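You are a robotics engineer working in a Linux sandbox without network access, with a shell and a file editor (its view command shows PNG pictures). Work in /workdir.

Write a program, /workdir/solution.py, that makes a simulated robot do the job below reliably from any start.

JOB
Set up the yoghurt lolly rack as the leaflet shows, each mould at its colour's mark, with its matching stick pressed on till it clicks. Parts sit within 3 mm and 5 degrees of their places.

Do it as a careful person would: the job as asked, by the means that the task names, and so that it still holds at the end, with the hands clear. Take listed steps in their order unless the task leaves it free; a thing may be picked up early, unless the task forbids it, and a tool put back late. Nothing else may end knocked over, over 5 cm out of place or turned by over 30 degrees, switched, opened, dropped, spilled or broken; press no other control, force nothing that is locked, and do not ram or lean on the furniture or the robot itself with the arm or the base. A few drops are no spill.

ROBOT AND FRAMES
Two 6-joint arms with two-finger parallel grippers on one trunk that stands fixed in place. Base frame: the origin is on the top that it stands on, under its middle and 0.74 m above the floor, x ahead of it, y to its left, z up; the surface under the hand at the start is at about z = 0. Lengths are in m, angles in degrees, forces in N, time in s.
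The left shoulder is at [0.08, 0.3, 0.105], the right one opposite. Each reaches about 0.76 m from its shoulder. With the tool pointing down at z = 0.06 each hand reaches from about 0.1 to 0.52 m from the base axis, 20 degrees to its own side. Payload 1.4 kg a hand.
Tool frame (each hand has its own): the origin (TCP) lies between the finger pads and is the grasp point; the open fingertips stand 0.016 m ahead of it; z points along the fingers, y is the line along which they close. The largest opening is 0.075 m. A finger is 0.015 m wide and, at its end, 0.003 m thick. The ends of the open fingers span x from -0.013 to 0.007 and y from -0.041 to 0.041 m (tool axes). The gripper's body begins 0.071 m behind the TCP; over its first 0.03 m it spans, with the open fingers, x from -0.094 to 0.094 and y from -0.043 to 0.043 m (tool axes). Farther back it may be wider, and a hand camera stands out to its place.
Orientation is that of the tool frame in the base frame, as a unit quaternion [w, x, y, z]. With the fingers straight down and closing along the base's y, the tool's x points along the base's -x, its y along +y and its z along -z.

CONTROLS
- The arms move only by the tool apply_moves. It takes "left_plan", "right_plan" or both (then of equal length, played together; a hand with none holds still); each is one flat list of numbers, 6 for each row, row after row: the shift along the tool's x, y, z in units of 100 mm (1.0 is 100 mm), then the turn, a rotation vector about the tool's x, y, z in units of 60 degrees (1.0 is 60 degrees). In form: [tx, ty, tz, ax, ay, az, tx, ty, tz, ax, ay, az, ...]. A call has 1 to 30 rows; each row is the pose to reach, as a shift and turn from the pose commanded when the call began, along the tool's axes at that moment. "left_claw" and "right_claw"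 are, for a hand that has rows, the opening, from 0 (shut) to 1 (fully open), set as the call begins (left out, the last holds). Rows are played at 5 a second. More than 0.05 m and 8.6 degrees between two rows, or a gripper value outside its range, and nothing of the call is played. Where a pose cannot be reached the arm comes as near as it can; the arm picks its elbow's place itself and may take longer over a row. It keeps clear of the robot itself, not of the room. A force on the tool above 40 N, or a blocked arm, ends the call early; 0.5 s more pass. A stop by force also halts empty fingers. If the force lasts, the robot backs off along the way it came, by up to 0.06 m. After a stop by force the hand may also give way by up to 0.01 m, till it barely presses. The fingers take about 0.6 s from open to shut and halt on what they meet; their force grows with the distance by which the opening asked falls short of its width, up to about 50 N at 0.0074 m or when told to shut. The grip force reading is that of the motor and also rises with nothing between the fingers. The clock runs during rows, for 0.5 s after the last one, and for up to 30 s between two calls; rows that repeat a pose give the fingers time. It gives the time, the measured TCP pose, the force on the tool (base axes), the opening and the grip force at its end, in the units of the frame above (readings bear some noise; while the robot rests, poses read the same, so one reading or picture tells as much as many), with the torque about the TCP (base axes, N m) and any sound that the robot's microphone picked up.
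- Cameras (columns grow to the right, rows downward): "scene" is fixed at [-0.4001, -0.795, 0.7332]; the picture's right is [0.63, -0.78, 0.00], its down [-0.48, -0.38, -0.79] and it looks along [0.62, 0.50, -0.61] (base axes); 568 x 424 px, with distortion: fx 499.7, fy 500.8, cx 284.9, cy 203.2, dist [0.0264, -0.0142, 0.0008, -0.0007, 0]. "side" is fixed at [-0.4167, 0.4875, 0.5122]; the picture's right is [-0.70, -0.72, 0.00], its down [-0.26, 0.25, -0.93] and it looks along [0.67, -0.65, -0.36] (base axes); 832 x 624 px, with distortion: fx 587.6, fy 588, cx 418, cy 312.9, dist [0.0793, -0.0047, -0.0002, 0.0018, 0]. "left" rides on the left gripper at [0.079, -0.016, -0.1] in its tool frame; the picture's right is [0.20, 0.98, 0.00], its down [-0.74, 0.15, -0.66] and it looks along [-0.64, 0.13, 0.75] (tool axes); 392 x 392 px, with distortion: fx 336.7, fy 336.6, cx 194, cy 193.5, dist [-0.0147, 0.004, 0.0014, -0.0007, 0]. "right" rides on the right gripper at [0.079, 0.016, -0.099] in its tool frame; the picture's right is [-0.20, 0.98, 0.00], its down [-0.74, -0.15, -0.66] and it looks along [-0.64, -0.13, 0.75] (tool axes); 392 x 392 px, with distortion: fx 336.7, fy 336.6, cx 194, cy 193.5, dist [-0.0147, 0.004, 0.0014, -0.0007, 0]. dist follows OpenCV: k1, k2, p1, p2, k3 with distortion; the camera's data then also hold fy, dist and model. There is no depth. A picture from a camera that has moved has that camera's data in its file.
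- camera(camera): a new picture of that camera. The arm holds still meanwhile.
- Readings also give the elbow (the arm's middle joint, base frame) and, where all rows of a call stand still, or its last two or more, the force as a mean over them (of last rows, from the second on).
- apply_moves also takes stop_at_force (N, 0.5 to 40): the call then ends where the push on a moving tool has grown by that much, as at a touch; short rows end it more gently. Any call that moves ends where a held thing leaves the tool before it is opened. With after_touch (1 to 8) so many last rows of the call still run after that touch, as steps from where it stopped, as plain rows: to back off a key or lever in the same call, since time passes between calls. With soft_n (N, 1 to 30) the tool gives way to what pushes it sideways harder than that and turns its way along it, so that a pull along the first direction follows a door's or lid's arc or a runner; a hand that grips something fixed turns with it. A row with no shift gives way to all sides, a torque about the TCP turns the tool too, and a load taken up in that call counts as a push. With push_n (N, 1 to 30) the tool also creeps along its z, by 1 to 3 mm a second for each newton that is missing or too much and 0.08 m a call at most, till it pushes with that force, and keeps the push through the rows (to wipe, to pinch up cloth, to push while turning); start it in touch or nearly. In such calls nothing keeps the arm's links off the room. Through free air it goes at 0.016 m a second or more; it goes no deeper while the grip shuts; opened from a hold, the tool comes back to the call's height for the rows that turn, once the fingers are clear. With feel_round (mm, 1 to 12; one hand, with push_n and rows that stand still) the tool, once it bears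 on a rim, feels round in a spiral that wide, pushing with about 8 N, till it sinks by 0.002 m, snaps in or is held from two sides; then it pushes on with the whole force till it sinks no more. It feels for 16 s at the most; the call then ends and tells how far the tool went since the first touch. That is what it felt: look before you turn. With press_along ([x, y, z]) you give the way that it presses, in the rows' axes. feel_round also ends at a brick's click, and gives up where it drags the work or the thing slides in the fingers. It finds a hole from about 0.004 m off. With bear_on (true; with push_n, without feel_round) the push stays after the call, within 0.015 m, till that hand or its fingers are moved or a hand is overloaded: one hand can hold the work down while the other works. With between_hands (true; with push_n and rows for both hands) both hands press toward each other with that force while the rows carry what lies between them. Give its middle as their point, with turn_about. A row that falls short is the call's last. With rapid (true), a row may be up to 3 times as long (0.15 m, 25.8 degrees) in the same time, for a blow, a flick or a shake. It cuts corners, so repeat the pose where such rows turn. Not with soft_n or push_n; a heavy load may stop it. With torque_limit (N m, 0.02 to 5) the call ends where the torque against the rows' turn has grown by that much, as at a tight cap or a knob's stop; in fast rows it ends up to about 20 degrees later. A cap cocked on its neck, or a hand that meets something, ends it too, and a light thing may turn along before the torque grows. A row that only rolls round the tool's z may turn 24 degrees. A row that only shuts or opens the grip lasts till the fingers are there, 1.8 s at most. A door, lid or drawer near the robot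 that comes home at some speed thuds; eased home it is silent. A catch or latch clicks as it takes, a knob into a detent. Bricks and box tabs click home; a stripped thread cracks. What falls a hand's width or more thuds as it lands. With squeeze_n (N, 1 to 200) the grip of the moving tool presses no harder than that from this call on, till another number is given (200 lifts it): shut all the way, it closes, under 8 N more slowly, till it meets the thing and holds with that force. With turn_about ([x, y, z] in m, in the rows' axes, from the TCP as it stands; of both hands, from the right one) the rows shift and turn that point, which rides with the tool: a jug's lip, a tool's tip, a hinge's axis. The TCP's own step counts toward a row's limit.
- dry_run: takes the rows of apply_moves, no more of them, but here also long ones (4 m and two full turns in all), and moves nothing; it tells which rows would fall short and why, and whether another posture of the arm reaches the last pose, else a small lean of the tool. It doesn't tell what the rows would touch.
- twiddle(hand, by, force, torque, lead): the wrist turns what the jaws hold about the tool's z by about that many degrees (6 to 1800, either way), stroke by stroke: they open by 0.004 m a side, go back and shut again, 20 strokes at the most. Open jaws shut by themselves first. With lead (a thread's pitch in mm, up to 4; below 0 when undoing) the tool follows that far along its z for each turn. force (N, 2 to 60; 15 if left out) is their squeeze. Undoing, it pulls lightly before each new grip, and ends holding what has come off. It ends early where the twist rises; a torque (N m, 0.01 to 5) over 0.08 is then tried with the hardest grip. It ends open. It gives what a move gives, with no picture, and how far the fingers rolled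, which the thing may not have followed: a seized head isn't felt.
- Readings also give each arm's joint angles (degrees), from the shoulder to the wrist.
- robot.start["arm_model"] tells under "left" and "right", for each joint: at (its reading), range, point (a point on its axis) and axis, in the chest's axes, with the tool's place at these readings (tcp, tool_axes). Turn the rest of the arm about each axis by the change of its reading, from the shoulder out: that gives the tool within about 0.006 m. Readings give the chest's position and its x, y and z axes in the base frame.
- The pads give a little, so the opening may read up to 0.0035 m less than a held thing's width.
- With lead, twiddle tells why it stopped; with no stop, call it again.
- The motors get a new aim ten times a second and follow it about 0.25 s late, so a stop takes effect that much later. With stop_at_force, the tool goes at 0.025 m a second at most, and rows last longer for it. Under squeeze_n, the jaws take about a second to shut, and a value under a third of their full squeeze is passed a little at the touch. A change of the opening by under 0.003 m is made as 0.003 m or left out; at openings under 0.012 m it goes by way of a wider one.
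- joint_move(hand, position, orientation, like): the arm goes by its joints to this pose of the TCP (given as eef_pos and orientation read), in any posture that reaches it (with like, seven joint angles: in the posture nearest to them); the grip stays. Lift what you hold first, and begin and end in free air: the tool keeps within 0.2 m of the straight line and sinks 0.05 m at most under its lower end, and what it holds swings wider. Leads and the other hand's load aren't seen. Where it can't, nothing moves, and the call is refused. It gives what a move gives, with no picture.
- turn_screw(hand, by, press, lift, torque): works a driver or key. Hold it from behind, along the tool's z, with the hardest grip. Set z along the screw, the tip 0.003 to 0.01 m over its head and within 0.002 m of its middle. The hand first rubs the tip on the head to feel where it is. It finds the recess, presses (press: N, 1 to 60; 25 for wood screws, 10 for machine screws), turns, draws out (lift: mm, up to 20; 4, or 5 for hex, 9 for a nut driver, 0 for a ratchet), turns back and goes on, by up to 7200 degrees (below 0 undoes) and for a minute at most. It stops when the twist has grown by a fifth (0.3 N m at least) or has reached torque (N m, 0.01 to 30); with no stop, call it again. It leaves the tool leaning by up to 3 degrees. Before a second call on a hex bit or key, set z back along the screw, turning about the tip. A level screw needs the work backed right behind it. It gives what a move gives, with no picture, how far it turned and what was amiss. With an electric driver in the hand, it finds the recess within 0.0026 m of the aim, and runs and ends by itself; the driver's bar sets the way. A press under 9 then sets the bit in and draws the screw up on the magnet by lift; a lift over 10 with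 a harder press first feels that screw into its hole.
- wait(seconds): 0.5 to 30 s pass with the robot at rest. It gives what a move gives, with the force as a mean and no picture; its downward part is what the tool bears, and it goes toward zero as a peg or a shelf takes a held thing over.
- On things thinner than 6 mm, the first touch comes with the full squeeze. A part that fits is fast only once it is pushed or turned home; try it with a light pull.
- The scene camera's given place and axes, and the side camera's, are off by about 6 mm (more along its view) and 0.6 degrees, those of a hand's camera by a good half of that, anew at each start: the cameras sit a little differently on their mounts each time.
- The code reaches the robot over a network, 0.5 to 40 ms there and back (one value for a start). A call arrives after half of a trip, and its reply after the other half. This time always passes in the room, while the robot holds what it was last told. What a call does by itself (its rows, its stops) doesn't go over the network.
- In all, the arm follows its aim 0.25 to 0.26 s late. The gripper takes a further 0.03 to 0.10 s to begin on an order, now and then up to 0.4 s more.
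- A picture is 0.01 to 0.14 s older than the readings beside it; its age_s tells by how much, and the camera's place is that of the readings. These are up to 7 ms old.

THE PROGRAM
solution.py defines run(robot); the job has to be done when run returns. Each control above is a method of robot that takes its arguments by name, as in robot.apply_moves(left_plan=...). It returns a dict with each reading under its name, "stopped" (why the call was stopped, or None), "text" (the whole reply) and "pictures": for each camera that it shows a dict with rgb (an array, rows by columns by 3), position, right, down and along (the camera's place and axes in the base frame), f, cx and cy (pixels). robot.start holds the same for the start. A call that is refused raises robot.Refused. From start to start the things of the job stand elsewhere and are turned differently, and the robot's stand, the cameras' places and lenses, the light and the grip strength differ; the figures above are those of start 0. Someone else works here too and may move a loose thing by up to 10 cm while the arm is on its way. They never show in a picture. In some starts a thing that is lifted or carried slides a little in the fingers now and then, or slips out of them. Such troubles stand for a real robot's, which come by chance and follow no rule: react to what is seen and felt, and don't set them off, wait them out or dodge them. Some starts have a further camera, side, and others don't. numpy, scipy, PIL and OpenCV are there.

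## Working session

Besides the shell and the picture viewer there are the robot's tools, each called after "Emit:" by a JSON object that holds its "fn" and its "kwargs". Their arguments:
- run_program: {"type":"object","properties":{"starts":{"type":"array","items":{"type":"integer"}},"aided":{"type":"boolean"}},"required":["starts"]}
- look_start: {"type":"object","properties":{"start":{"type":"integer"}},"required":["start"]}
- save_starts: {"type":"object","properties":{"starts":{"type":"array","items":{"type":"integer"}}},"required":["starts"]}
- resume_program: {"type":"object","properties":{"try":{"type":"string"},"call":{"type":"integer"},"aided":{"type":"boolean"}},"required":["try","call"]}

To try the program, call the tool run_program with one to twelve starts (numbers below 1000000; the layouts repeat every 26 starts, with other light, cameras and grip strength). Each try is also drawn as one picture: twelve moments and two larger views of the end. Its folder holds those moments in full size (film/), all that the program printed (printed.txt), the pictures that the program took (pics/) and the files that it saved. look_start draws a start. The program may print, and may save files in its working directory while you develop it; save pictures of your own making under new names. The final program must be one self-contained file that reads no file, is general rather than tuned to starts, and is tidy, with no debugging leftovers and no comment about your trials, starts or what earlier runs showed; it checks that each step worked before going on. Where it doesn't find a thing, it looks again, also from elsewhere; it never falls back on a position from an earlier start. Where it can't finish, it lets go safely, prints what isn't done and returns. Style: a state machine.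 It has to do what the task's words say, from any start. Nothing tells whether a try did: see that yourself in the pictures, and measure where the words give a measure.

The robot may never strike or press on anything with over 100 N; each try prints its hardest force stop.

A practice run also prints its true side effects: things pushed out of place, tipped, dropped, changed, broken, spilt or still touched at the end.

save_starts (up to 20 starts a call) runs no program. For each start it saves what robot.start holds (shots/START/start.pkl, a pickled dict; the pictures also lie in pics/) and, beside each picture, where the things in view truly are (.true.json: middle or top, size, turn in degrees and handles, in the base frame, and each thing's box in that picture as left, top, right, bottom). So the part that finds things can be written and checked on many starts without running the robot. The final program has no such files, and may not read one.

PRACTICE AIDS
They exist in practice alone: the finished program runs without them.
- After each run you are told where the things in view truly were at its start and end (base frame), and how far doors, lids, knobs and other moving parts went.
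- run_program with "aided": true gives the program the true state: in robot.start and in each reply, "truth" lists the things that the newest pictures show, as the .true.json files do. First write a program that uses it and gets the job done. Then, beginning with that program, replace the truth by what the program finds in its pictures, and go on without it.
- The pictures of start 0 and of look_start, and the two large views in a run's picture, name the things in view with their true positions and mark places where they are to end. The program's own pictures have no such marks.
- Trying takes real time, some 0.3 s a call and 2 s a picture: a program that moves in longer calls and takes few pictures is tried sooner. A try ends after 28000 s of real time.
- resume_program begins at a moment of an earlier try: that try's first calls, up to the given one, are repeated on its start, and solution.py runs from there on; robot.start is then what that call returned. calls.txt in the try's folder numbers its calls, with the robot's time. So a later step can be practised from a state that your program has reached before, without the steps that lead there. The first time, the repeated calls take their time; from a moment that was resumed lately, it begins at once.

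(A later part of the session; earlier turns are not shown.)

```bash
cd /workdir && cat src/70_job.py
```

```text
# --------------------------------------------------------------------------
# The job.
# --------------------------------------------------------------------------

SQUEEZE = {"plate": 30, "mould": 20, "stick": 200}  # N
GENTLE_SQUEEZE, TOUCH, HARDEST_PUSH = 10, 10, 30  # N
YIELDING = 0.35 * MM  # by how much a stick is let go sideways at each step, for each newton
MOST_STRAIN = 10 * DEG  # by which a joint is told to press on
EMPTY = 1.5 * MM  # jaws that shut further than this hold nothing
LAST_STRETCH = {"plate": 24 * MM, "mould": 16 * MM, "stick": 30 * MM}  # above the seat
SEATED = {"plate": 7 * MM, "mould": 3.5 * MM}  # a part that stays higher than this stands on an edge
ON_RIM = 9 * MM  # a stick that is lower than this may touch the rim of its mould
LOOSENING = 5.5 * MM  # so far a stick may be lifted, for its mould then stays in the pocket
CATCHING = 26 * MM  # a stick that is deeper in its mould than this would lift the mould with it
FREE_HEIGHT = {"plate": 0.075, "mould": 0.066, "stick": 0.153}  # above this, a part is out of the rack
LANDMARKS = {"plate": [(-0.17, 0.008), (0, 0.008), (0.17, 0.008)], "mould": [(0, MOULD_HEIGHT)],
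             "base": [(-0.15, 0.014), (0, 0.014), (0.15, 0.014)], "stick": [(0, 0.02)]}  # x, z
# How far a part may seem to be off its place: sideways and upward at its landmarks, and by its turn.
LEEWAY = {"plate": (3.5 * MM, 3.5 * MM, 2 * DEG), "mould": (10 * MM, 3.5 * MM, 7 * DEG),
          "stick": (12 * MM, 7 * MM, 8 * DEG)}
TRIES_IN_A_ROW, MOST_TRIES, MOST_SETBACKS, MOST_TROUBLES = 3, 18, 6, 60

# Where to feel for a seat, in turn. A mould is tilted about the slot that it has passed.
SLOT = shift(z=40 * MM)
AROUND = [(0, 0), (0, 1), (0, -1), (1, 0), (-1, 0)]
NUDGES = {
    "plate": [shift(2 * MM * x, 2 * MM * y) for x, y in AROUND] + [turn(Z, 0.6 * DEG), turn(Z, -0.6 * DEG)],
    "mould": [SLOT @ turn(X, 2.2 * DEG * y) @ turn(Y, 3 * DEG * x) @ inverse(SLOT) for x, y in AROUND],
    "stick": [shift(1.5 * MM * x, 1.5 * MM * y) for x, y in AROUND],
}


class Job:
    """A state machine: each state does one step, checks it, and returns the next state."""

    def __init__(self, robot):
        self.robot, self.world = robot, World(robot.start)
        self.driver = Driver(robot, self.world)
        self.steps = ([self.world.plate], self.world.moulds, self.world.sticks)  # the leaflet's order
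        self.parts = [thing for step in self.steps for thing in step]
        self.tries = dict.fromkeys(self.parts, 0)
        self.failures = {thing: [] for thing in self.parts}  # the arms and grasps that did not do
        self.thing = self.arm = self.grasp = None  # the part in work, and how it is taken
        self.origin = None  # where it was taken from
        self.stroke = None  # by how much it is to slide, if it is only shoved
        self.planned_grip = None  # how it sat in the hand when its way was planned
        self.support = self.seat = None  # on what it goes next (None: the room), and where on that
        self.nudges, self.setbacks = [], 0

    def run(self):
        state, troubles = self.wake, 0
        while state:
            try:
                state = state()
            except (Trouble, self.robot.Refused) as trouble:
                print(f"{state.__name__}: {trouble}")
                troubles += 1
                if troubles > MOST_TROUBLES:
                    self.tries, self.setbacks = dict.fromkeys(self.parts, MOST_TRIES), MOST_SETBACKS
                state = self.recover if troubles < MOST_TROUBLES + 6 else self.report

    # Where the parts are.

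    def in_place(self, thing):
        if thing.missing:
            return False
        goal, marks = self.world.nearest_goal(thing), [(x, 0, z) for x, z in LANDMARKS[thing.kind]]
        offsets = apply(thing.pose, marks) - apply(goal, marks)
        off = np.hypot(*offsets.T[:2]).max(), np.abs(offsets[:, Z]).max(), difference(goal, thing.pose)[1]
        return np.all(np.less(off, LEEWAY[thing.kind]))

    def caught(self):
        """Whether the part in work is a stick that stands deep in its mould."""
        thing, mould = self.thing, self.world.support_of(self.thing)
        if thing.kind != "stick" or not mould.fitted:
            return False
        offset = to_twist(inverse(self.world.nearest_goal(thing)) @ thing.pose)
        return thing.clicked or np.all(np.abs(offset) < spread(18, (12, 12, CATCHING / MM)))

    def urgency(self, thing):
        """The part in work goes on for a while; then lying parts, which need more room in the rack."""
        return self.tries[thing] // TRIES_IN_A_ROW, thing is not self.thing, thing.missing or thing.pose[Z, Z] > 0.9

    def plan(self):
        thing = self.thing
        planner = Planner(self.world, thing, self.failures[thing])
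        if thing.kind == "stick" and not self.world.support_of(thing).fitted:
            cost, *move = planner.plan_stopover()
        elif thing.kind == "plate" and self.setbacks > 2:
            cost, *move = planner.plan([self.origin])
        else:
            cost, *move = planner.plan(self.world.goals(thing), self.setbacks)
        awkward = not np.isfinite(cost) or difference(move[1]["skew"], shift())[1] > 15 * DEG
        shoving = awkward and thing.colour and not thing.holder and self.tries[thing] > TRIES_IN_A_ROW
        self.stroke = None
        if shoving and not planner.obstructed(self.world.goals(thing)[0]):
            price, *shove = plan_shove(self.world, thing, self.failures[thing])
            if np.isfinite(price):
                cost, move, self.stroke = price, shove, shove[-1]
        print("plan", round(cost, 1), move[0].side, (move[1]["pose"][:3, 3] / MM).round(), move[1]["pose"][:3, 2].round(1), round(move[1]["width"] / MM), "skew", round(difference(shift(), move[1]["skew"])[1] / DEG), move[2] is None or (move[2] if move[2].ndim == 1 else move[2][:3, 3]).round(2))  # DEV
        if not np.isfinite(cost):
            self.tries[thing] += 0 if thing.holder else TRIES_IN_A_ROW - 1
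            raise Trouble(f"no way to move the {thing.name}")
        return move

    def aim_at(self, target):
        final = any(difference(goal, target)[0] < 3 * MM for goal in self.world.goals(self.thing))
        self.support = self.world.support_of(self.thing) if final else None
        self.seat = inverse(self.support.pose) @ target if final else target
        self.nudges = list(NUDGES[self.thing.kind])

    def target(self, view):
        """Where the part goes next, as this view shows it."""
        return self.support.seen_in(view) @ self.seat if self.support else self.seat

    def tool_for(self, pose, above=0.0):
        return shift(z=above) @ pose @ inverse(self.thing.grip)

    def tool_over(self, pose):
        """The tool's pose with the part just free above this one."""
        lifted = shift(z=lift_of(self.thing, pose)) @ pose
        return tipped(self.arm, self.tool_for(lifted), self.thing, lifted) if self.support else self.tool_for(lifted)

    # Looking.

    def look(self):
        """Takes a picture with the working hand, and follows up whatever has moved."""
        thing, arm = self.thing, self.arm
        if arm.held and arm.gap < EMPTY:
            raise Trouble(f"the {thing.name} has slipped out of the hand")
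        view = self.driver.look(arm)
        finder = Finder(self.world, [view])
        if arm.held and thing.colour and not thing.shown_in(view):
            finder.in_hand(thing)
            print("in hand search", thing.name, thing.shown_in(view))  # DEV
        if arm.held and thing.lost:
            raise Trouble(f"the {thing.name} does not show in the hand")
        if arm.held and self.planned_grip is not None and exceeds(self.planned_grip, thing.grip, 15 * MM, 12 * DEG):
            raise Trouble(f"the {thing.name} has turned in the hand")
        if not self.world.other(arm).offering:
            for colour in COLOURS:
                finder.small(colour)
        elif not thing.shown_in(view):  # it may sit in the other hand a little otherwise than it seemed
            fit = self.world.fit_at(view, thing, thing.pose, PUSHED)
            if fit.good() and fit.count >= 50:
                self.world.put(thing, thing.pose, PUSHED, fit)
        return view

    def height(self):
        """Takes a picture, and tells how far the held part's higher end is above its seat."""
        offset = inverse(self.target(self.look())) @ self.thing.pose
        print(self.thing.name, "down", (to_twist(offset) / spread(1, 1)).round(1))  # DEV
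        return max(apply(offset, (x, 0, 0))[Z] for x, _ in LANDMARKS[self.thing.kind])

    def examine(self, things, arms, most=1):
        """Looks at these things till all of them have been in view; returns the views."""
        points = np.array([apply(thing.pose, (x, 0, z)) for thing in things for x, z in LANDMARKS[thing.kind]])
        needs, views = np.ones(len(points)), []
        while len(views) < most and needs.max() > 0.5:
            view, shown = self.driver.look_at(arms, points, needs, but=things)
            needs *= 1 - shown
            views.append(view)
        return views

    def search(self, things, least, most):
        """Looks round until all these things are found: first where they were, or where their colour shows."""
        world, views = self.world, []
        spots = grid(shift(), (-0.15, 0.85), (-0.95, 0.95), 0.05)
        points = np.c_[spots, np.full(len(spots), 0.03)][world.within_reach(spots, 0.75)]
        needs, hints, used = np.ones(len(points)), [thing.pose[:3, 3] for thing in things if thing.place], []
        for count in range(most):
            for hint in hints:
                if all(np.linalg.norm(hint - other) > 0.06 for other in used):
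                    needs += (25 if count else 100) * np.exp(-np.sum((points - hint)[:, :2] ** 2, 1) / 0.07 ** 2)
                    used.append(hint)
            arms = [world.arms[count % 2]] if count < least else [arm for arm in world.arms if not arm.held]
            view, shown = self.driver.look_at(arms, points, needs * world.promise(points))
            needs *= 1 - 0.85 * shown
            views.append(view)
            if count >= max(least / 2 - 1, 1):
                finder, thorough = Finder(world, views), len(things) == 1 or count > 2 * least
                finder.everything(thorough)
                if least and not finder.agree():
                    print("afresh")  # DEV
                    world.begin_afresh()
                    finder.everything(thorough)
                hints = [patch.view.on_level(patch.centre, 0.03) for thing in things
                         if thing.missing and thing.colour and world.leaflet.place
                         for patch in finder.patches(thing.colour)[:2]]
            if count + 1 >= least and not any(thing.missing for thing in things):
                return True
        return False

    def find(self, thing):
        if thing.missing and not self.search([thing], 0, 14):
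            self.tries[self.thing] += TRIES_IN_A_ROW - 1
            raise Trouble(f"the {thing.name} is not to be found")

    def check_base(self):
        base = self.world.base
        self.find(base)
        views = self.examine([base], [arm for arm in self.world.arms if not arm.held] + [self.arm] * bool(self.arm), 3)
        Finder(self.world, views).recount()
        if not any(map(base.shown_in, views)):
            base.misses = SURELY_GONE
            self.find(base)

    # States.

    def wake(self):
        """Takes the first pictures, and draws the arms in."""
        for arm in self.world.arms:
            self.driver.look(arm)
        for arm in self.world.arms:
            self.driver.follow(arm, [arm.q, HOME])
        return self.survey

    def survey(self):
        """Looks for all things; the work begins once the rack and the leaflet are among those found."""
        world = self.world
        for _ in range(TRIES_IN_A_ROW):
            self.search(world.things, 10, 30)
            if all(thing.place for thing in (world.plate, world.base, world.leaflet)):
                return self.choose
        return self.finish

    def choose(self):
        """Picks the next part."""
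        world = self.world
        for step in self.steps:
            waiting = [thing for thing in step if not thing.fitted and self.tries[thing] < MOST_TRIES
                       and (thing is world.plate or world.support_of(thing).fitted)]
            if waiting:
                self.thing, self.setbacks = min(waiting, key=self.urgency), 0
                self.tries[self.thing] += 1
                return self.locate
        return self.inspect

    def locate(self):
        """Makes sure that the part's place is known, and picks an arm and a grasp."""
        thing = self.thing
        if thing is self.world.plate:
            self.check_base()
        self.find(thing)
        if (thing.kind != "stick" or thing.clicked) and self.in_place(thing):
            thing.fitted = True
            return self.choose
        arm, grasp, _ = self.plan()
        if self.arm not in (None, arm):
            self.driver.park(self.arm)
        self.arm, self.grasp = arm, grasp
        return self.reach

    def reach(self):
        """Brings the open hand before the part, and makes sure that the part is still there."""
        thing, arm, driver = self.thing, self.arm, self.driver
        pose, before = thing.pose, self.grasp["pose"] @ self.grasp["skew"] @ shift(z=-APPROACH)

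        def check():
            self.look()
            if thing.lost or exceeds(pose, thing.pose, 15 * MM, 12 * DEG):
                raise Trouble(f"the {thing.name} is not where it was")

        driver.grip(arm, self.grasp["width"] + OPEN_BY)
        driver.go(arm, driver.space(arm, alone=True).hover(pose @ before, 0.07))
        check()
        driver.go(arm, arm.angles(thing.pose @ before, 3)[0])
        check()
        return self.take if self.stroke is None else self.shove

    def close_in(self):
        """Goes the last stretch to the grasp; returns the part's pose."""
        thing, arm, driver = self.thing, self.arm, self.driver
        pose = thing.seen_in(driver.latest[arm])
        tool = pose @ self.grasp["pose"] @ self.grasp["skew"]
        driver.settle(arm, tool @ shift(z=-APPROACH / 2), 1.2 * MM)
        driver.slide(arm, tool, stop_at_force=TOUCH)
        if difference(arm.pose(), tool)[0] > 6 * MM:
            raise Trouble(f"the hand met something on its way to the {thing.name}")
        return pose

    def shove(self):
        """Slides a part to a better place, where it is then looked for."""
        thing, arm, driver = self.thing, self.arm, self.driver
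        tool = self.close_in() @ self.grasp["pose"]
        driver.grip(arm, 0, GENTLE_SQUEEZE)
        if not self.grasp["width"] and meets(thing, self.grasp["pose"][None], -UP, OFF_EDGES)[0]:
            driver.bear_down(arm, NEAR + OFF_EDGES)
            print("bearing", ((arm.pose() - tool)[:3, 3] / MM).round(), arm.force)  # DEV
            tool = arm.pose()
        if arm.gap > EMPTY or not self.grasp["width"]:
            driver.slide(arm, shift(*self.stroke) @ tool, stop_at_force=1.5 * TOUCH)
        print("shoved", round(arm.gap / MM, 1), ((arm.pose() - tool)[:3, 3] / MM).round(), arm.force)  # DEV
        self.world.put(thing, shift(*(arm.pose() - tool)[:2, 3]) @ thing.pose, PUSHED)
        thing.misses = SURELY_GONE
        self.failures[thing].append((arm, self.grasp["pose"]))
        driver.withdraw(arm, self.grasp["width"] + OPEN_BY)
        driver.rise(arm)
        return self.choose

    def take(self):
        """Grips the part, and lifts it or has the other hand let go of it."""
        thing, arm, driver, grasp = self.thing, self.arm, self.driver, self.grasp
        giver, askew = self.world.other(arm), difference(grasp["skew"], shift())[1] > 5 * DEG
        if giver.offering and not thing.shown_in(driver.latest[arm]):
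            raise Trouble(f"the {thing.name} does not show in the other hand")
        pose = self.close_in()
        driver.grip(arm, 0, GENTLE_SQUEEZE if askew else SQUEEZE[thing.kind])
        print(thing.name, "taken", (to_twist(inverse(arm.pose()) @ pose @ grasp["pose"] @ grasp["skew"]) / spread(1, 1)).round(1), "gap", round(arm.gap / MM, 1), thing.shown_in(driver.latest[arm]))  # DEV
        least, most = (0, grasp["width"] + 12 * MM) if askew else grasp["width"] + np.array([-5, 4]) * MM
        if not max(least, EMPTY) < arm.gap < most:
            thing.misses = SURELY_GONE
            raise Trouble(f"the jaws missed the {thing.name}")
        caught, driver.clicked = self.caught(), False
        miss = to_twist(inverse(arm.pose()) @ pose @ grasp["pose"]) * [0, 1, 0, 1, 0, 1]
        self.world.take(thing, arm, grasp, from_twist(miss) @ inverse(grasp["pose"]))
        if giver.offering:
            giver.offering = None
            driver.withdraw(giver, giver.gap + OPEN_BY)
            driver.park(giver)
            return self.carry
        self.origin = pose
        if caught:
            return self.loosen
        if driver.slide(arm, shift(z=lift_of(thing, pose)) @ arm.pose())["stopped"]:
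            raise Trouble(f"the {thing.name} did not come up")
        if askew:
            driver.grip(arm, 0, SQUEEZE[thing.kind])
        driver.rise(arm)
        return self.carry

    def carry(self):
        """Brings the part over the place where it is to go next, or holds it out for the other hand."""
        thing, arm, driver, world = self.thing, self.arm, self.driver, self.world
        grip = thing.grip  # DEV
        self.planned_grip = None
        view = self.look()
        print("first look", (to_twist(thing.grip @ inverse(grip)) / spread(1, 1)).round(1), thing.fit and (thing.fit.count, round(thing.fit.share, 2)))  # DEV
        self.find(world.support_of(thing))
        taker, grasp, target = self.plan()
        self.planned_grip = thing.grip
        if taker is not arm:
            driver.go(arm, arm.angles(self.tool_for(target), 3)[0])
            world.hold_out(thing, self.look())
            self.arm, self.grasp = taker, grasp
            return self.reach
        self.aim_at(target)
        if self.support is world.base:  # the plate hides the base from straight above
            driver.go(arm, driver.space(arm, alone=True).aside(shift(z=0.03) @ self.tool_over(target)))
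            if not world.base.shown_in(self.look()) or self.setbacks:
                self.check_base()
        driver.go(arm, driver.space(arm, alone=True).hover(self.tool_over(self.target(view)), 0.05))
        driver.go(arm, arm.angles(self.tool_over(self.target(self.look())), 3)[0])
        return self.align

    def align(self):
        """Lines the part up, and lowers it to just above its seat."""
        thing, support = self.thing, self.support
        target = self.target(self.look())
        if support and support is not self.world.base and support.misses >= 2:
            support.misses = SURELY_GONE
            raise Trouble(f"the {support.name} is not at its place")
        if support and support.kind == "mould" and not self.in_place(support):
            support.fitted = False
            raise Trouble(f"the {support.name} does not sit right")
        self.driver.settle(self.arm, self.tool_over(target))
        if lift_of(thing, target) > LAST_STRETCH[thing.kind]:
            self.driver.slide(self.arm, self.tool_for(target, LAST_STRETCH[thing.kind]), stop_at_force=TOUCH)
        return self.lower

    def lower(self):
        """Sets the part down; if it stands on an edge, tries a little to the side."""
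        thing, arm, driver = self.thing, self.arm, self.driver
        target = self.target(self.look()) @ self.nudges.pop(0)
        above = min(LAST_STRETCH[thing.kind], lift_of(thing, target))
        if exceeds(thing.pose, shift(z=above) @ target, 15 * MM, 12 * DEG):
            raise Trouble(f"the {thing.name} did not go in")
        driver.settle(arm, self.tool_for(target, above), 0.5 * MM)
        if self.support and thing.kind == "stick":
            return self.press
        # Each of these short steps makes up for the joints' friction in the one before.
        for height in (0.85 * above, 0.7 * above, 0.55 * above, -1 * MM)[0 if self.support else -1:]:
            if driver.slide(arm, self.tool_for(target, height), 4 * MM, stop_at_force=TOUCH)["stopped"]:
                break
        return self.ease if self.support and self.height() > SEATED[thing.kind] else self.release

    def ease(self):
        """Lifts a part off the edge that it stands on, for another try."""
        if not self.nudges and self.thing.kind == "plate":
            raise Trouble("the plate does not go onto its posts")
        if not self.nudges:
            return self.release
        self.driver.slide(self.arm, shift(z=7 * MM) @ self.arm.pose())
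        return self.lower

    def loosen(self):
        """Raises and straightens a stick that stands in its mould, a little elsewhere at each try."""
        thing, arm = self.thing, self.arm
        self.planned_grip = None
        self.aim_at(self.world.nearest_goal(thing))
        target = self.target(self.look()) @ self.nudges[(self.tries[thing] - 1) // 2 % len(self.nudges)]
        above = (thing.pose - target)[Z, 3]
        self.driver.slide(arm, shift(z=np.clip(ON_RIM - above, 0, LOOSENING)) @ arm.pose())
        self.driver.settle(arm, self.tool_for(target, (thing.pose - target)[Z, 3]), 0.5 * MM)
        self.seat = self.seat @ inverse(self.target(self.driver.latest[arm])) @ target
        return self.press

    def press(self):
        """Pushes the stick down step by step till it clicks, and lets the mould guide it."""
        thing, arm, driver = self.thing, self.arm, self.driver
        tool, arm.strain = self.tool_for(self.target(driver.latest[arm])), np.zeros(6)
        hardest, aside = TOUCH if thing.clicked else HARDEST_PUSH, np.zeros(2)
        for _ in range(30):
            above = (arm.pose() - tool)[Z, 3]
            print("press", (to_twist(inverse(tool) @ arm.pose()) / spread(1, 1)).round(1), "above", round(above / MM, 1), arm.force, (arm.strain / DEG).round(1), (aside / MM).round(1), driver.clicked)  # DEV
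            if driver.clicked or arm.force[Z] > hardest or np.abs(arm.strain).max() > MOST_STRAIN or above < -6 * MM:
                break
            if above < ON_RIM and arm.force[Z] > 3:
                aside = np.clip(aside + YIELDING * arm.force[:2], -3.5 * MM, 3.5 * MM)
            reply = driver.slide(arm, shift(*aside, above - np.clip(above / 3, 2.5 * MM, 8 * MM)) @ tool)
            if reply["stopped"]:
                arm.strain = np.zeros(6)
            if reply["stopped"] or "out of reach" in reply["text"]:
                break
        driver.relax(arm)
        self.seat = self.seat @ shift(z=0 if driver.clicked else max(above, 0))
        return self.release

    def release(self):
        """Lets go, draws back, and looks where the part has come to rest."""
        thing, arm, driver = self.thing, self.arm, self.driver
        pose = self.support.pose @ self.seat if self.support else self.seat
        pressed = thing.kind == "stick" and self.support
        driver.grip(arm, arm.gap + RELEASE_BY)
        thing.clicked |= bool(pressed and driver.clicked)
        self.world.let_go(thing, pose, PUSHED if pressed and not thing.clicked else JUST_PUT)
        thing.fitted = thing.clicked
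        driver.slide(arm, arm.pose() @ shift(z=-APPROACH))
        self.look()
        driver.rise(arm)
        self.look()
        if not thing.fit and not thing.shown_in(self.examine([thing], [arm])[0]) and not thing.fitted:
            thing.misses = SURELY_GONE
        thing.clicked |= bool(pressed and driver.clicked)
        thing.fitted = (thing.kind != "stick" or thing.clicked) and self.in_place(thing)
        if self.support and not thing.fitted:
            self.failures[thing].append((arm, self.grasp["pose"]))
        print(thing.name, "rests", (to_twist(inverse(pose) @ thing.pose) / spread(1, 1)).round(1), thing.clicked, thing.fitted, thing.lost)  # DEV
        return self.choose

    def recover(self):
        """Gets the hand clear. A part that is still held is carried anew or, at last, set down."""
        thing, arm, driver, world = self.thing, self.arm, self.driver, self.world
        if not arm:
            return self.choose if thing else self.survey
        self.setbacks += 1
        self.failures[thing].append((arm, self.grasp["pose"]))
        giver = world.other(arm)
        if giver.offering:
            world.take(thing, giver, *giver.offering)
            self.arm, self.grasp = giver, thing.grasp
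            driver.withdraw(arm, arm.gap + OPEN_BY)
            driver.park(arm)
            arm = giver
        if arm.held:
            driver.grip(arm, 0, SQUEEZE[thing.kind])
            if arm.gap > EMPTY and self.setbacks < MOST_SETBACKS:
                if self.caught():
                    return self.loosen
                driver.slide(arm, shift(z=np.clip(FREE_HEIGHT[thing.kind] - thing.pose[Z, 3], 0, 0.07)) @ arm.pose())
                driver.rise(arm)
                return self.carry
            if arm.gap > EMPTY:
                driver.slide(arm, shift(z=-thing.pose[Z, 3]) @ arm.pose(), stop_at_force=TOUCH)
            world.let_go(thing, thing.pose)
            thing.misses = SURELY_GONE
        if driver.space(arm).lowest(arm.q[None])[0] < TALLEST_PART + 0.03:
            driver.withdraw(arm, max(arm.gap, self.grasp["width"] + OPEN_BY))
        driver.rise(arm)
        return self.choose

    def inspect(self):
        """Looks the rack over; what is not as it should be is done again."""
        world = self.world
        outer = [thing for thing in world.moulds + world.sticks if thing.fitted and not world.buried(thing)]
        if outer:
            self.examine(outer, world.arms, 3)
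        wrong = [thing for thing in outer if not self.in_place(thing)]
        print("inspect", [t.name for t in wrong], [(round(difference(world.nearest_goal(t), t.pose)[0] / MM, 1), t.misses) for t in outer])  # DEV
        for thing in wrong:
            thing.fitted = False
        return self.choose if wrong else self.finish

    def finish(self):
        for arm in self.world.arms:
            self.driver.park(arm)
        return self.report

    def report(self):
        undone = [thing.name for thing in self.parts if not thing.fitted]
        print("Not done: " + ", ".join(undone) if undone else "The rack is set up.")


def run(robot):
    Job(robot).run()
```

```bash
cd /workdir && cat src/10_geometry.py src/20_parts.py src/25_arm.py
```

```text
"""Assembles the yoghurt lolly rack: plate on its posts, five moulds, five sticks.

The arms' readings are off by degrees, so every picture of a known part also
calibrates the arm that took it. Parts are found by fitting their outlines,
grasps and paths are planned against the parts found, and a state machine
checks each step before it takes the next.
"""
import contextlib
import itertools

import cv2
import numpy as np

# --------------------------------------------------------------------------
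# Rigid motions. Poses are 4 x 4 matrices; a twist is (rotation, shift).
# --------------------------------------------------------------------------

DEG = np.pi / 180
MM = 1e-3
X, Y, Z = 0, 1, 2
UP = np.array([0.0, 0.0, 1.0])


def shift(x=0.0, y=0.0, z=0.0):
    x, y, z = np.broadcast_arrays(x, y, z)
    pose = np.tile(np.eye(4), x.shape + (1, 1))
    pose[..., 0, 3], pose[..., 1, 3], pose[..., 2, 3] = x, y, z
    return pose


def turn(axis, angle):
    angle = np.asarray(angle, float)
    i, j = (axis + 1) % 3, (axis + 2) % 3
    pose = np.tile(np.eye(4), angle.shape + (1, 1))
    pose[..., i, i] = pose[..., j, j] = np.cos(angle)
    pose[..., j, i] = np.sin(angle)
    pose[..., i, j] = -pose[..., j, i]
    return pose


def flat(x, y, yaw, z=0.0):
    return shift(x, y, z) @ turn(Z, yaw)


def inverse(pose):
    result = np.array(pose)
    result[..., :3, :3] = np.swapaxes(pose[..., :3, :3], -1, -2)
    result[..., :3, 3:] = -result[..., :3, :3] @ pose[..., :3, 3:]
    return result


def apply(pose, points):
    return np.asarray(points) @ np.swapaxes(pose[..., :3, :3], -1, -2) + (
        pose[..., None, :3, 3] if pose.ndim > 2 else pose[:3, 3])


def from_twist(twist):
    pose = shift(*twist[3:])
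    pose[:3, :3] = cv2.Rodrigues(np.array(twist[:3], float))[0]
    return pose


def to_twist(pose):
    r = pose[:3, :3]
    axis = np.array([r[2, 1] - r[1, 2], r[0, 2] - r[2, 0], r[1, 0] - r[0, 1]]) / 2
    sine, cosine = np.linalg.norm(axis), (np.trace(r) - 1) / 2
    if cosine < -0.9:
        return np.r_[cv2.Rodrigues(np.array(r))[0].ravel(), pose[:3, 3]]
    return np.r_[axis * np.arctan2(sine, cosine) / max(sine, 1e-12), pose[:3, 3]]


def adjoint(pose):
    """Takes twists from the axes of `pose` to those of its parent."""
    r, (x, y, z) = pose[:3, :3], pose[:3, 3]
    result = np.zeros((6, 6))
    result[:3, :3] = result[3:, 3:] = r
    result[3:, :3] = np.array([[0, -z, y], [z, 0, -x], [-y, x, 0]]) @ r
    return result


def difference(a, b):
    """The distance and the angle between two poses."""
    twist = to_twist(inverse(a) @ b)
    return np.linalg.norm(twist[3:]), np.linalg.norm(twist[:3])


def exceeds(a, b, distance, angle):
    """Whether two poses differ by more than this distance or this angle."""
    return np.any(np.greater(difference(a, b), (distance, angle)))


def between(a, b, share):
    return a @ from_twist(to_twist(inverse(a) @ b) * share)


def heading(pose):
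    return np.arctan2(pose[1, 0], pose[0, 0])


def spread(degrees, millimetres):
    """The six standard deviations of a twist."""
    return np.r_[np.broadcast_to(degrees, 3) * DEG, np.broadcast_to(millimetres, 3) * MM]


def ramp(value, low, high):
    return np.clip((value - low) / (high - low), 0, 1)


def unit(vectors):
    return vectors / np.maximum(np.linalg.norm(vectors, axis=-1, keepdims=True), 1e-12)


def cross(a, b):
    return a[..., [1, 2, 0]] * b[..., [2, 0, 1]] - a[..., [2, 0, 1]] * b[..., [1, 2, 0]]


def rotation_of(pose):
    return shift(*-pose[:3, 3]) @ pose


class Boxes:
    """A set of boxes with rounded corners."""

    def __init__(self, boxes):
        self.backs = inverse(np.array([pose for pose, _, _ in boxes]))
        self.halves = np.array([half for _, half, _ in boxes])
        self.radii = np.array([radius for _, _, radius in boxes])

    def distances(self, points, chosen=slice(None)):
        """Signed distances, one row for each chosen box."""
        beyond = np.abs(apply(self.backs[chosen], points)) - self.halves[chosen, None]
        x, y, z = np.moveaxis(beyond, -1, 0)
        outside = np.sqrt(np.maximum(x, 0) ** 2 + np.maximum(y, 0) ** 2 + np.maximum(z, 0) ** 2)
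        inside = np.minimum(np.maximum(np.maximum(x, y), z), 0)
        return outside + inside - self.radii[chosen, None]

    def crossings(self, starts, ends, margin):
        """Where segments enter and leave each box, as shares of their lengths."""
        origins = apply(self.backs, starts)
        steps = apply(self.backs, ends) - origins + 1e-12
        halves = (self.halves + 0.85 * self.radii[:, None] + margin)[:, None] * np.sign(steps)
        return np.array([((-halves - origins) / steps).max(-1), ((halves - origins) / steps).min(-1)])

    def hide(self, eye, points, margin=1 * MM):
        """Which points lie in or behind a box, as seen from the eye."""
        enter, leave = self.crossings(eye[None], points, margin)
        return ((enter < leave) & (enter < 1) & (enter > 0)).any(0)


# --------------------------------------------------------------------------
# The parts, drawn in millimetres. x is a part's long side and z points up.
# --------------------------------------------------------------------------

COLOURS = ("pink", "orange", "yellow", "brown", "blue")  # along the plate's x
PITCH = 64 * MM
SLOTS = {colour: (index - 2) * PITCH for index, colour in enumerate(COLOURS)}
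PLATE_ON_REST, PLATE_ON_POSTS, PLATE_THICKNESS = 14 * MM, 50 * MM, 8 * MM
POCKET_FLOOR = 6 * MM
MOULD_HEIGHT = 85 * MM
BLOCK_HEIGHT = 56 * MM
PLUG_DEPTH = 6.5 * MM
LEAFLET_LEAN = 30 * DEG
SHEET = shift(z=5 * MM) @ turn(X, np.pi / 2 - LEAFLET_LEAN) @ shift(y=0.1485)  # in the leaflet
HALF_TURN = turn(Z, np.pi)


def box(size, centre, lean=0.0, radius=0.0):
    """A box with rounded corners: its pose, its half sizes and its radius."""
    return turn(X, lean) @ shift(*np.multiply(centre, MM)), np.multiply(size, MM / 2), radius * MM


def corners_of(part):
    pose, half, _ = part
    return apply(pose, half * list(itertools.product((-1, 1), repeat=3)))


def ring(length, width, radius, z, steps=4):
    angles = (np.arange(4)[:, None] + np.linspace(0, 1, steps)) * np.pi / 2
    corners = np.array([(1, 1), (-1, 1), (-1, -1), (1, -1)])[:, None] * [
        length / 2 - radius, width / 2 - radius]
    points = (corners + radius * np.stack([np.cos(angles), np.sin(angles)], -1)).reshape(-1, 2)
    return np.c_[points, np.full(len(points), z)] * MM


def beads(start, end, count):
    """A row of balls (x, y, z, radius)."""
    return np.linspace(start, end, count) * MM


def mirrored(balls, *axes):
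    for axis in axes:
        balls = np.vstack([balls, balls * np.where(np.arange(4) == axis, -1, 1)])
    return np.unique(balls, axis=0)


BOXES = {
    "mould": [box((43, 23, 42), (0, 0, 21)), box((48.5, 27.2, 43), (0, 0, 63.5))],
    "stick": [box((55.6, 34.3, 3.6), (0, 0, 1.8)), box((44, 21, 6.5), (0, 0, -3.25)),
              box((12, 3.4, 50), (0, 0, -30.6)), box((21, 7.7, 36), (0, 0, 21.5))],
    "plate": [box((374, 58, 8), (0, 0, 4))],
    "base": [box((380, 90, 6), (0, 0, 3)), box((320, 40, 14), (0, 0, 7))]
            + [box(size, (x, 0, size[2] / 2)) for x in (-174, 174)
               for size in ((18, 18, 50), (8, 8, 66))],
    "rest": [box((10, 80, 14), (x, 0, 7)) for x in (-97, 97)],
    "block": [box((150, 190, 56), (0, 0, 28))],
    "leaflet": [box((420, 40, 297), (0, 20, 148.5), lean=-LEAFLET_LEAN),
                box((420, 150, 60), (0, 118, 30)), box((4000, 400, 4000), (0, 400, 0))],
}

# The same, but with the plate's slots open, for a finger to go through.
FINE_BOXES = {**BOXES, "plate": [box((374, 16, 8), (0, y, 4)) for y in (-21, 21)]
              + [box((18, 26, 8), (x, 0, 4)) for x in range(-160, 161, 64)]}

BALLS = {
    "mould": mirrored(np.vstack([beads((9, 0, 10, 10), (11, 0, 72, 13.5), 6),
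                                 beads((21, 10, 82, 3), (15.5, 6.5, 3, 3), 2)]), X, Y),
    "stick": mirrored(np.vstack([beads((24, 13, 1.8, 3), (0, 14, 1.8, 3), 3),
                                 beads((25, 0, 1.8, 3), (14, 0, -1, 6), 2),
                                 beads((3, 0, -12, 3), (2, 0, -53, 3), 5),
                                 beads((6, 0, 12, 4), (6, 0, 35.5, 4), 3)]), X, Y),
    "plate": mirrored(np.vstack([beads((0, y, 4, 4), (183, y, 4, 4), 14)
                                 for y in (0, 12, 25)]), X, Y),
}

# Convex pieces, whose joint outline is what a camera sees of a part.
PIECES = {
    "mould": [np.vstack([ring(37.4, 19.4, 5, 0), ring(48.5, 27.2, 6.9, 84.6)])],
    "stick": [np.vstack([ring(55.6, 34.3, 8.2, 0), ring(55.6, 34.3, 8.2, 3.6)]),
              np.vstack([ring(44.9, 21.9, 4, 0), ring(39.3, 18.5, 4, -6.5)]),
              np.vstack([ring(12.1, 3.4, 1.5, 0, 2), ring(12.1, 3.4, 1.5, -51.6, 2),
                         ring(8, 2.4, 1, -55.6, 2)]),
              np.vstack([ring(18.1, 7.9, 2.5, 3.6, 3), ring(21.9, 7.7, 2.5, 35.4, 3),
                         ring(15.6, 6.3, 2, 39.5, 3)])],
}

MARKS = {colour: [ring(53, 13, 0, 8, 1) + [x, 0.0216, 0],
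                  np.vstack([ring(53, 1, 0, z, 1) for z in (0, 8)]) + [x, -0.029, 0]]
         for colour, x in SLOTS.items()}

FINGER = np.array([(4.8, 0.3, 16.3), (5.9, 2.6, 15.8), (-6.5, -0.2, 14.9), (8.9, -0.1, 8.3),
                   (6.1, 7.3, -11.2), (-25.9, 0.7, -7.3), (10.2, 4.3, -68), (5.3, 25.3, -54.5),
                   (-67.1, 2.7, -54.4), (4.4, 25.5, -68)]) * MM


def finger_pieces(gap):
    fingers = [(FINGER + [0, gap / 2, 0]) * [1, side, 1] for side in (1, -1)]
    return [piece for finger in fingers for piece in (finger[:6], finger[3:])]


# The camera pole in the middle of the robot, and the foot of each arm.
STAND = [box((0, 50, 110), (0, 0, 0), radius=52),
         (turn(Y, -21 * DEG) @ shift(z=0.5), np.array([0, 0, 0.42]), 0.035)]
FOOT = [box((0, 0, 120), (0, 0, 20), radius=42), box((80, 200, 6), (0, 0, 3)),
        box((0, 0, 0), (0, 0, 98), radius=65)]


# --------------------------------------------------------------------------
# An arm: its ideal kinematics, its errors, and the room that it takes up.
# --------------------------------------------------------------------------

UPPER_ARM, FOREARM, WRIST = 0.264, (-0.06, 0.245), 0.074
SHOULDER = (0.02, 0.105)
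AXES = (Z, Y, Y, Y, X, Z)
LINKS = (shift(), shift(SHOULDER[0], 0, SHOULDER[1]), shift(z=UPPER_ARM),
         shift(FOREARM[0], 0, FOREARM[1]), shift(z=WRIST), shift(), shift(0.044, 0, 0.1663))
LOWER_LIMITS = np.array([-145, -86, 5, -87, -87, -117]) * DEG
UPPER_LIMITS = np.array([145, 116, 172, 87, 87, 117]) * DEG
STRAIGHT_ELBOW = 8 * DEG - np.arctan2(*FOREARM)
MASSES = ((1, 1.47, (0, 0, 0.132)), (2, 0.98, (-0.03, 0, 0.122)), (3, 0.47, (0, 0, 0.059)),
          (5, 1.05, (0.002, 0, 0.045)))  # link, kg, centre
OPEN = 0.075

# An arm's errors: a twist before each joint and before the tool, the camera's
# place on its mount, each joint's give under load, and the first joint's play.
TWISTS, MOUNT, GIVE, PLAY, ERROR_COUNT = slice(0, 42), slice(42, 48), slice(48, 54), 54, 55
USUAL_ERRORS = np.r_[np.zeros(48), np.array([0, 0.02, 0.2, 0.2, 0.8, 0, -0.08]) * DEG]
ERROR_SPREAD = np.r_[
    spread((0.7, 0.7, 2.2), (2, 2, 2)), np.tile(spread((0.4, 2.2, 0.4), 1.5), 3),
    spread((2.2, 0.4, 0.4), 1.5), spread((0.4, 0.4, 2.2), 1.5), spread(0.2, 1),
    spread(0.5, (3, 3, 5)), np.array([0.001, 0.08, 0.2, 0.3, 0.5, 0.3, 0.06]) * DEG]

# Balls that cover the links, and the hand in the tool's axes, with some room to spare.
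LINK_BALLS = (
    (1, np.vstack([beads((0, 0, 0, 42), 0, 1), beads((0, 0, 53, 52), (0, 0, 264, 52), 5)])),
    (2, np.vstack([beads((-52, 0, 5, 54), (-60, 0, 200, 42), 5), beads((-60, 0, 245, 48), 0, 1)])),
    (3, np.vstack([beads((0, 0, 74, 41), (-60, 0, 74, 41), 3), beads((-45, 0, 30, 35), 0, 1)])),
    (6, np.vstack([beads((-44, 0, -135, 35), (-44, 0, -108, 35), 2), beads((0, 0, -125, 11), (50, 0, -112, 11), 3),
                   beads((-80, 0, -97, 20), 0, 1)]
        + [beads((x, -41, -78, 11), (x, 41, -78, 11), 5) for x in (-85, -57, -30, -5)])),
)
CAMERA_BALL = 24 * MM
COARSE_BALLS = (*LINK_BALLS[:3], (6, np.array([(-44, 0, -90, 75), (79, 0, -99, 40), (-10, 0, -25, 65)]) * MM))
COARSE_RADII = np.concatenate([balls[:, 3] for _, balls in COARSE_BALLS])
FINGER_BALLS = np.vstack([
    beads((3.5, 1.6, 14.5, 1.7), (-6, 1.6, 14.5, 1.7), 3), beads((6, 2.3, 7, 2.5), (5, 3.6, -10, 3.8), 4),
    beads((-11, 2, 6, 2.2), (-25, 2.8, -11, 3), 3), beads((-33, 4, -22, 4), (-62, 7, -50, 8), 4),
    beads((1, 5, -20, 6), (-4, 9, -46, 10), 3), beads((-17, 4, -24, 5), (-33, 8, -44, 9), 2),
    beads((-4, 12, -61, 12), (-78, 12, -61, 12), 5), beads((-89, 5, -58, 5.5), (-89, 17, -58, 5.5), 2)])
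ROUGH_HAND = np.array([(0, 0, 5, 13), (-12, 0, -16, 20), (-8, 0, -48, 28), (-50, 0, -52, 28), (-15, 0, -85, 42),
                       (-70, 0, -85, 42), (-44, 0, -160, 50), (35, 0, -115, 14), (79, 0, -99, 28)]) * MM
HAND_EXTREMES = mirrored(np.array([(0, 0, 15, 1), (79, 0, -99, 14), (-89, 20, -58, 6), (-80, 0, -97, 20),
                                   (-85, 41, -78, 11), (-5, 41, -78, 11)]) * MM, Y)


def finger_balls(gap):
    return mirrored(FINGER_BALLS + [0, gap / 2, 0, 0], Y)


def slack(q):
    """How far postures are from the ends of the joints' ranges."""
    nearest = np.minimum(q - LOWER_LIMITS, UPPER_LIMITS - q).min(-1)
    return np.minimum(nearest, (q[..., 2] - STRAIGHT_ELBOW) / 2)


def beside_upper_arm(frames, balls):
    """How far balls in the tool's axes are from the axis of the upper arm."""
    x, y, z = np.moveaxis(apply(inverse(frames[1]) @ frames[6], balls[:, :3]), -1, 0)
    return (np.sqrt(x ** 2 + y ** 2 + (z - np.clip(z, 0, UPPER_ARM)) ** 2) - balls[:, 3]).min(-1)


def camera_pose(picture):
    left, _, right = np.linalg.svd(np.array([picture[axis] for axis in ("right", "down", "along")]).T)
    pose = shift(*picture["position"])
    pose[:3, :3] = left @ right
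    return pose


class Arm:
    """Joint angles are those that the motors read; poses are true ones."""

    def __init__(self, side, start):
        self.side = side
        self.foot = shift(*start["arm_model"][side]["point"][0][:2])
        self.swing_sign = start["arm_model"][side]["axis"][0][Z]
        self.given_mount = inverse(self.read_pose(start)) @ camera_pose(start["pictures"][side])
        self.q, self.sweep = np.zeros(6), 0.0
        self.held = None
        self.offering = None  # the grasp and the grip in which it holds a part out for the other hand
        self.strain = np.zeros(6)  # by how much its joints have been told to press on
        self.set_errors(USUAL_ERRORS)
        self.read(start)

    def set_errors(self, errors):
        self.errors = errors
        twists = errors[TWISTS].reshape(-1, 6)
        self.links = [link @ from_twist(twist) for link, twist in zip(LINKS, twists)]
        self.offsets = twists[np.arange(6), AXES]
        self.mount = self.given_mount @ from_twist(errors[MOUNT])

    def read_pose(self, reply):
        w, *vector = reply[self.side + "_orientation"]
        rotation = unit(np.array(vector)) * 2 * np.arctan2(np.linalg.norm(vector), w)
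        return from_twist(np.r_[rotation, reply[self.side + "_eef_pos"]])

    def read(self, reply):
        self.reading = self.read_pose(reply)
        q = self.ideal_angles(self.reading, self.swing_sign * reply[self.side + "_joint angles"][0] * DEG)
        if abs(q[0] - self.q[0]) > 0.3 * DEG:
            self.sweep = np.sign(q[0] - self.q[0])
        self.q = q
        self.gap = reply[self.side + "_finger_gap"]
        self.force = np.array(reply[self.side + "_contact_force"])

    def chain(self, q, links):
        frames, frame = [], self.foot
        for index, axis in enumerate(AXES):
            frame = frame @ links[index] @ turn(axis, q[..., index])
            frames.append(frame)
        return frames + [frame @ links[-1]]

    def ideal_pose(self, q):
        return self.chain(q, LINKS)[-1]

    def ideal_angles(self, pose, known_swing=None):
        """Closed-form inverse kinematics; an arm that falls short has a straight elbow."""
        wrist = inverse(self.foot) @ pose @ inverse(LINKS[-1])
        swing = np.arctan2(wrist[..., Y, 3], wrist[..., X, 3])
        if known_swing is not None and np.cos(swing - known_swing) < 0:  # the wrist is behind the axis
            swing -= np.copysign(np.pi, swing)
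        local = turn(Z, -swing) @ wrist
        lean = -np.arcsin(np.clip(local[..., 1, 2], -1, 1))
        pitch = np.arctan2(local[..., 0, 2], local[..., 2, 2]) % (2 * np.pi)
        rest = turn(X, -lean) @ turn(Y, -pitch) @ local
        out = local[..., X, 3] - SHOULDER[0] - WRIST * np.sin(pitch)
        up = local[..., Z, 3] - SHOULDER[1] - WRIST * np.cos(pitch)
        forearm = np.hypot(*FOREARM)
        bend = np.arccos(np.clip((out ** 2 + up ** 2 - UPPER_ARM ** 2 - forearm ** 2)
                                 / (2 * UPPER_ARM * forearm), -1, 1))
        shoulder = np.arctan2(out, up) - np.arctan2(forearm * np.sin(bend),
                                                    UPPER_ARM + forearm * np.cos(bend))
        elbow = bend - np.arctan2(*FOREARM)
        return np.stack([swing, shoulder, elbow, pitch - shoulder - elbow, lean,
                         np.arctan2(rest[..., 1, 0], rest[..., 0, 0])], -1)

    def loads(self, q):
        """The torque of gravity about each joint."""
        frames = self.chain(q, LINKS)
        torques = np.zeros(np.shape(q))
        for link, mass, centre in MASSES:
            point = frames[link] @ np.r_[centre, 1]
            for joint in range(1, link + 1):
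                lever, axis = point - frames[joint][..., 3], frames[joint][..., AXES[joint]]
                torques[..., joint] += 9.81 * mass * (lever[..., 0] * axis[..., 1]
                                                      - lever[..., 1] * axis[..., 0])
        return torques

    def frames(self, q, sweep=0.0, loads=None):
        bent = q + self.errors[GIVE] * (self.loads(q) if loads is None else loads)
        bent[..., 0] += self.errors[PLAY] * sweep
        return self.chain(bent, self.links)

    def pose(self, q=None):
        return (self.frames(self.q, self.sweep) if q is None else self.frames(q))[-1]

    def angles(self, pose, rounds=2):
        """The readings at which the tool truly has this pose, and whether it can."""
        aim = self.ideal_angles(pose)
        q = aim - self.offsets
        for _ in range(rounds):
            step = aim - self.ideal_angles(self.pose(q))
            q = q + step / np.maximum(1, np.abs(step).max(-1, keepdims=True) / 0.1)
            q += np.maximum(STRAIGHT_ELBOW - 3 * DEG - q[..., 2:3], 0) * [0, -0.5, 1, -0.5, 0, 0]
        return q, (slack(q) > 0) & (aim[..., 2] > STRAIGHT_ELBOW)

    def camera_jacobian(self, q, sweep, loads):
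        """The camera's true pose, and how it moves in its own axes with each error."""
        frames = self.frames(q, sweep, loads)
        camera = frames[-1] @ self.mount
        back = inverse(camera)
        blocks = [adjoint(back @ frame @ link) for frame, link in zip([self.foot] + frames, self.links)]
        joints = np.stack([block[:, axis] for block, axis in zip(blocks, AXES)], 1)
        return camera, np.hstack(blocks + [np.eye(6), joints * loads, joints[:, :1] * sweep])

    def bodies(self, gap):
        """The groups of balls that make up the arm, each with the link that carries it."""
        camera = np.r_[self.given_mount[:3, 3], CAMERA_BALL][None]
        return [*LINK_BALLS, (6, camera), (6, finger_balls(gap))]

    def centres(self, q):
        """Where the coarse balls are in these postures."""
        frames = self.frames(q)
        return np.concatenate([apply(frames[link], balls[:, :3]) for link, balls in COARSE_BALLS], -2)

    def boxes(self, q=None):
        """The arm as it stands, or in this posture."""
        frames = self.frames(self.q if q is None else q)
        return [(shift(*centre), np.zeros(3), radius) for link, balls in self.bodies(self.gap)
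                for centre, radius in zip(apply(frames[link], balls[:, :3]), balls[:, 3])]

    def distances(self, postures, other, route):
        """For each of its postures, how near the other arm comes along a route."""
        apart = self.centres(postures)[:, :, None, None] - other.centres(route)
        return (np.linalg.norm(apart, axis=-1) - COARSE_RADII[:, None, None] - COARSE_RADII).min((1, 2, 3))
```

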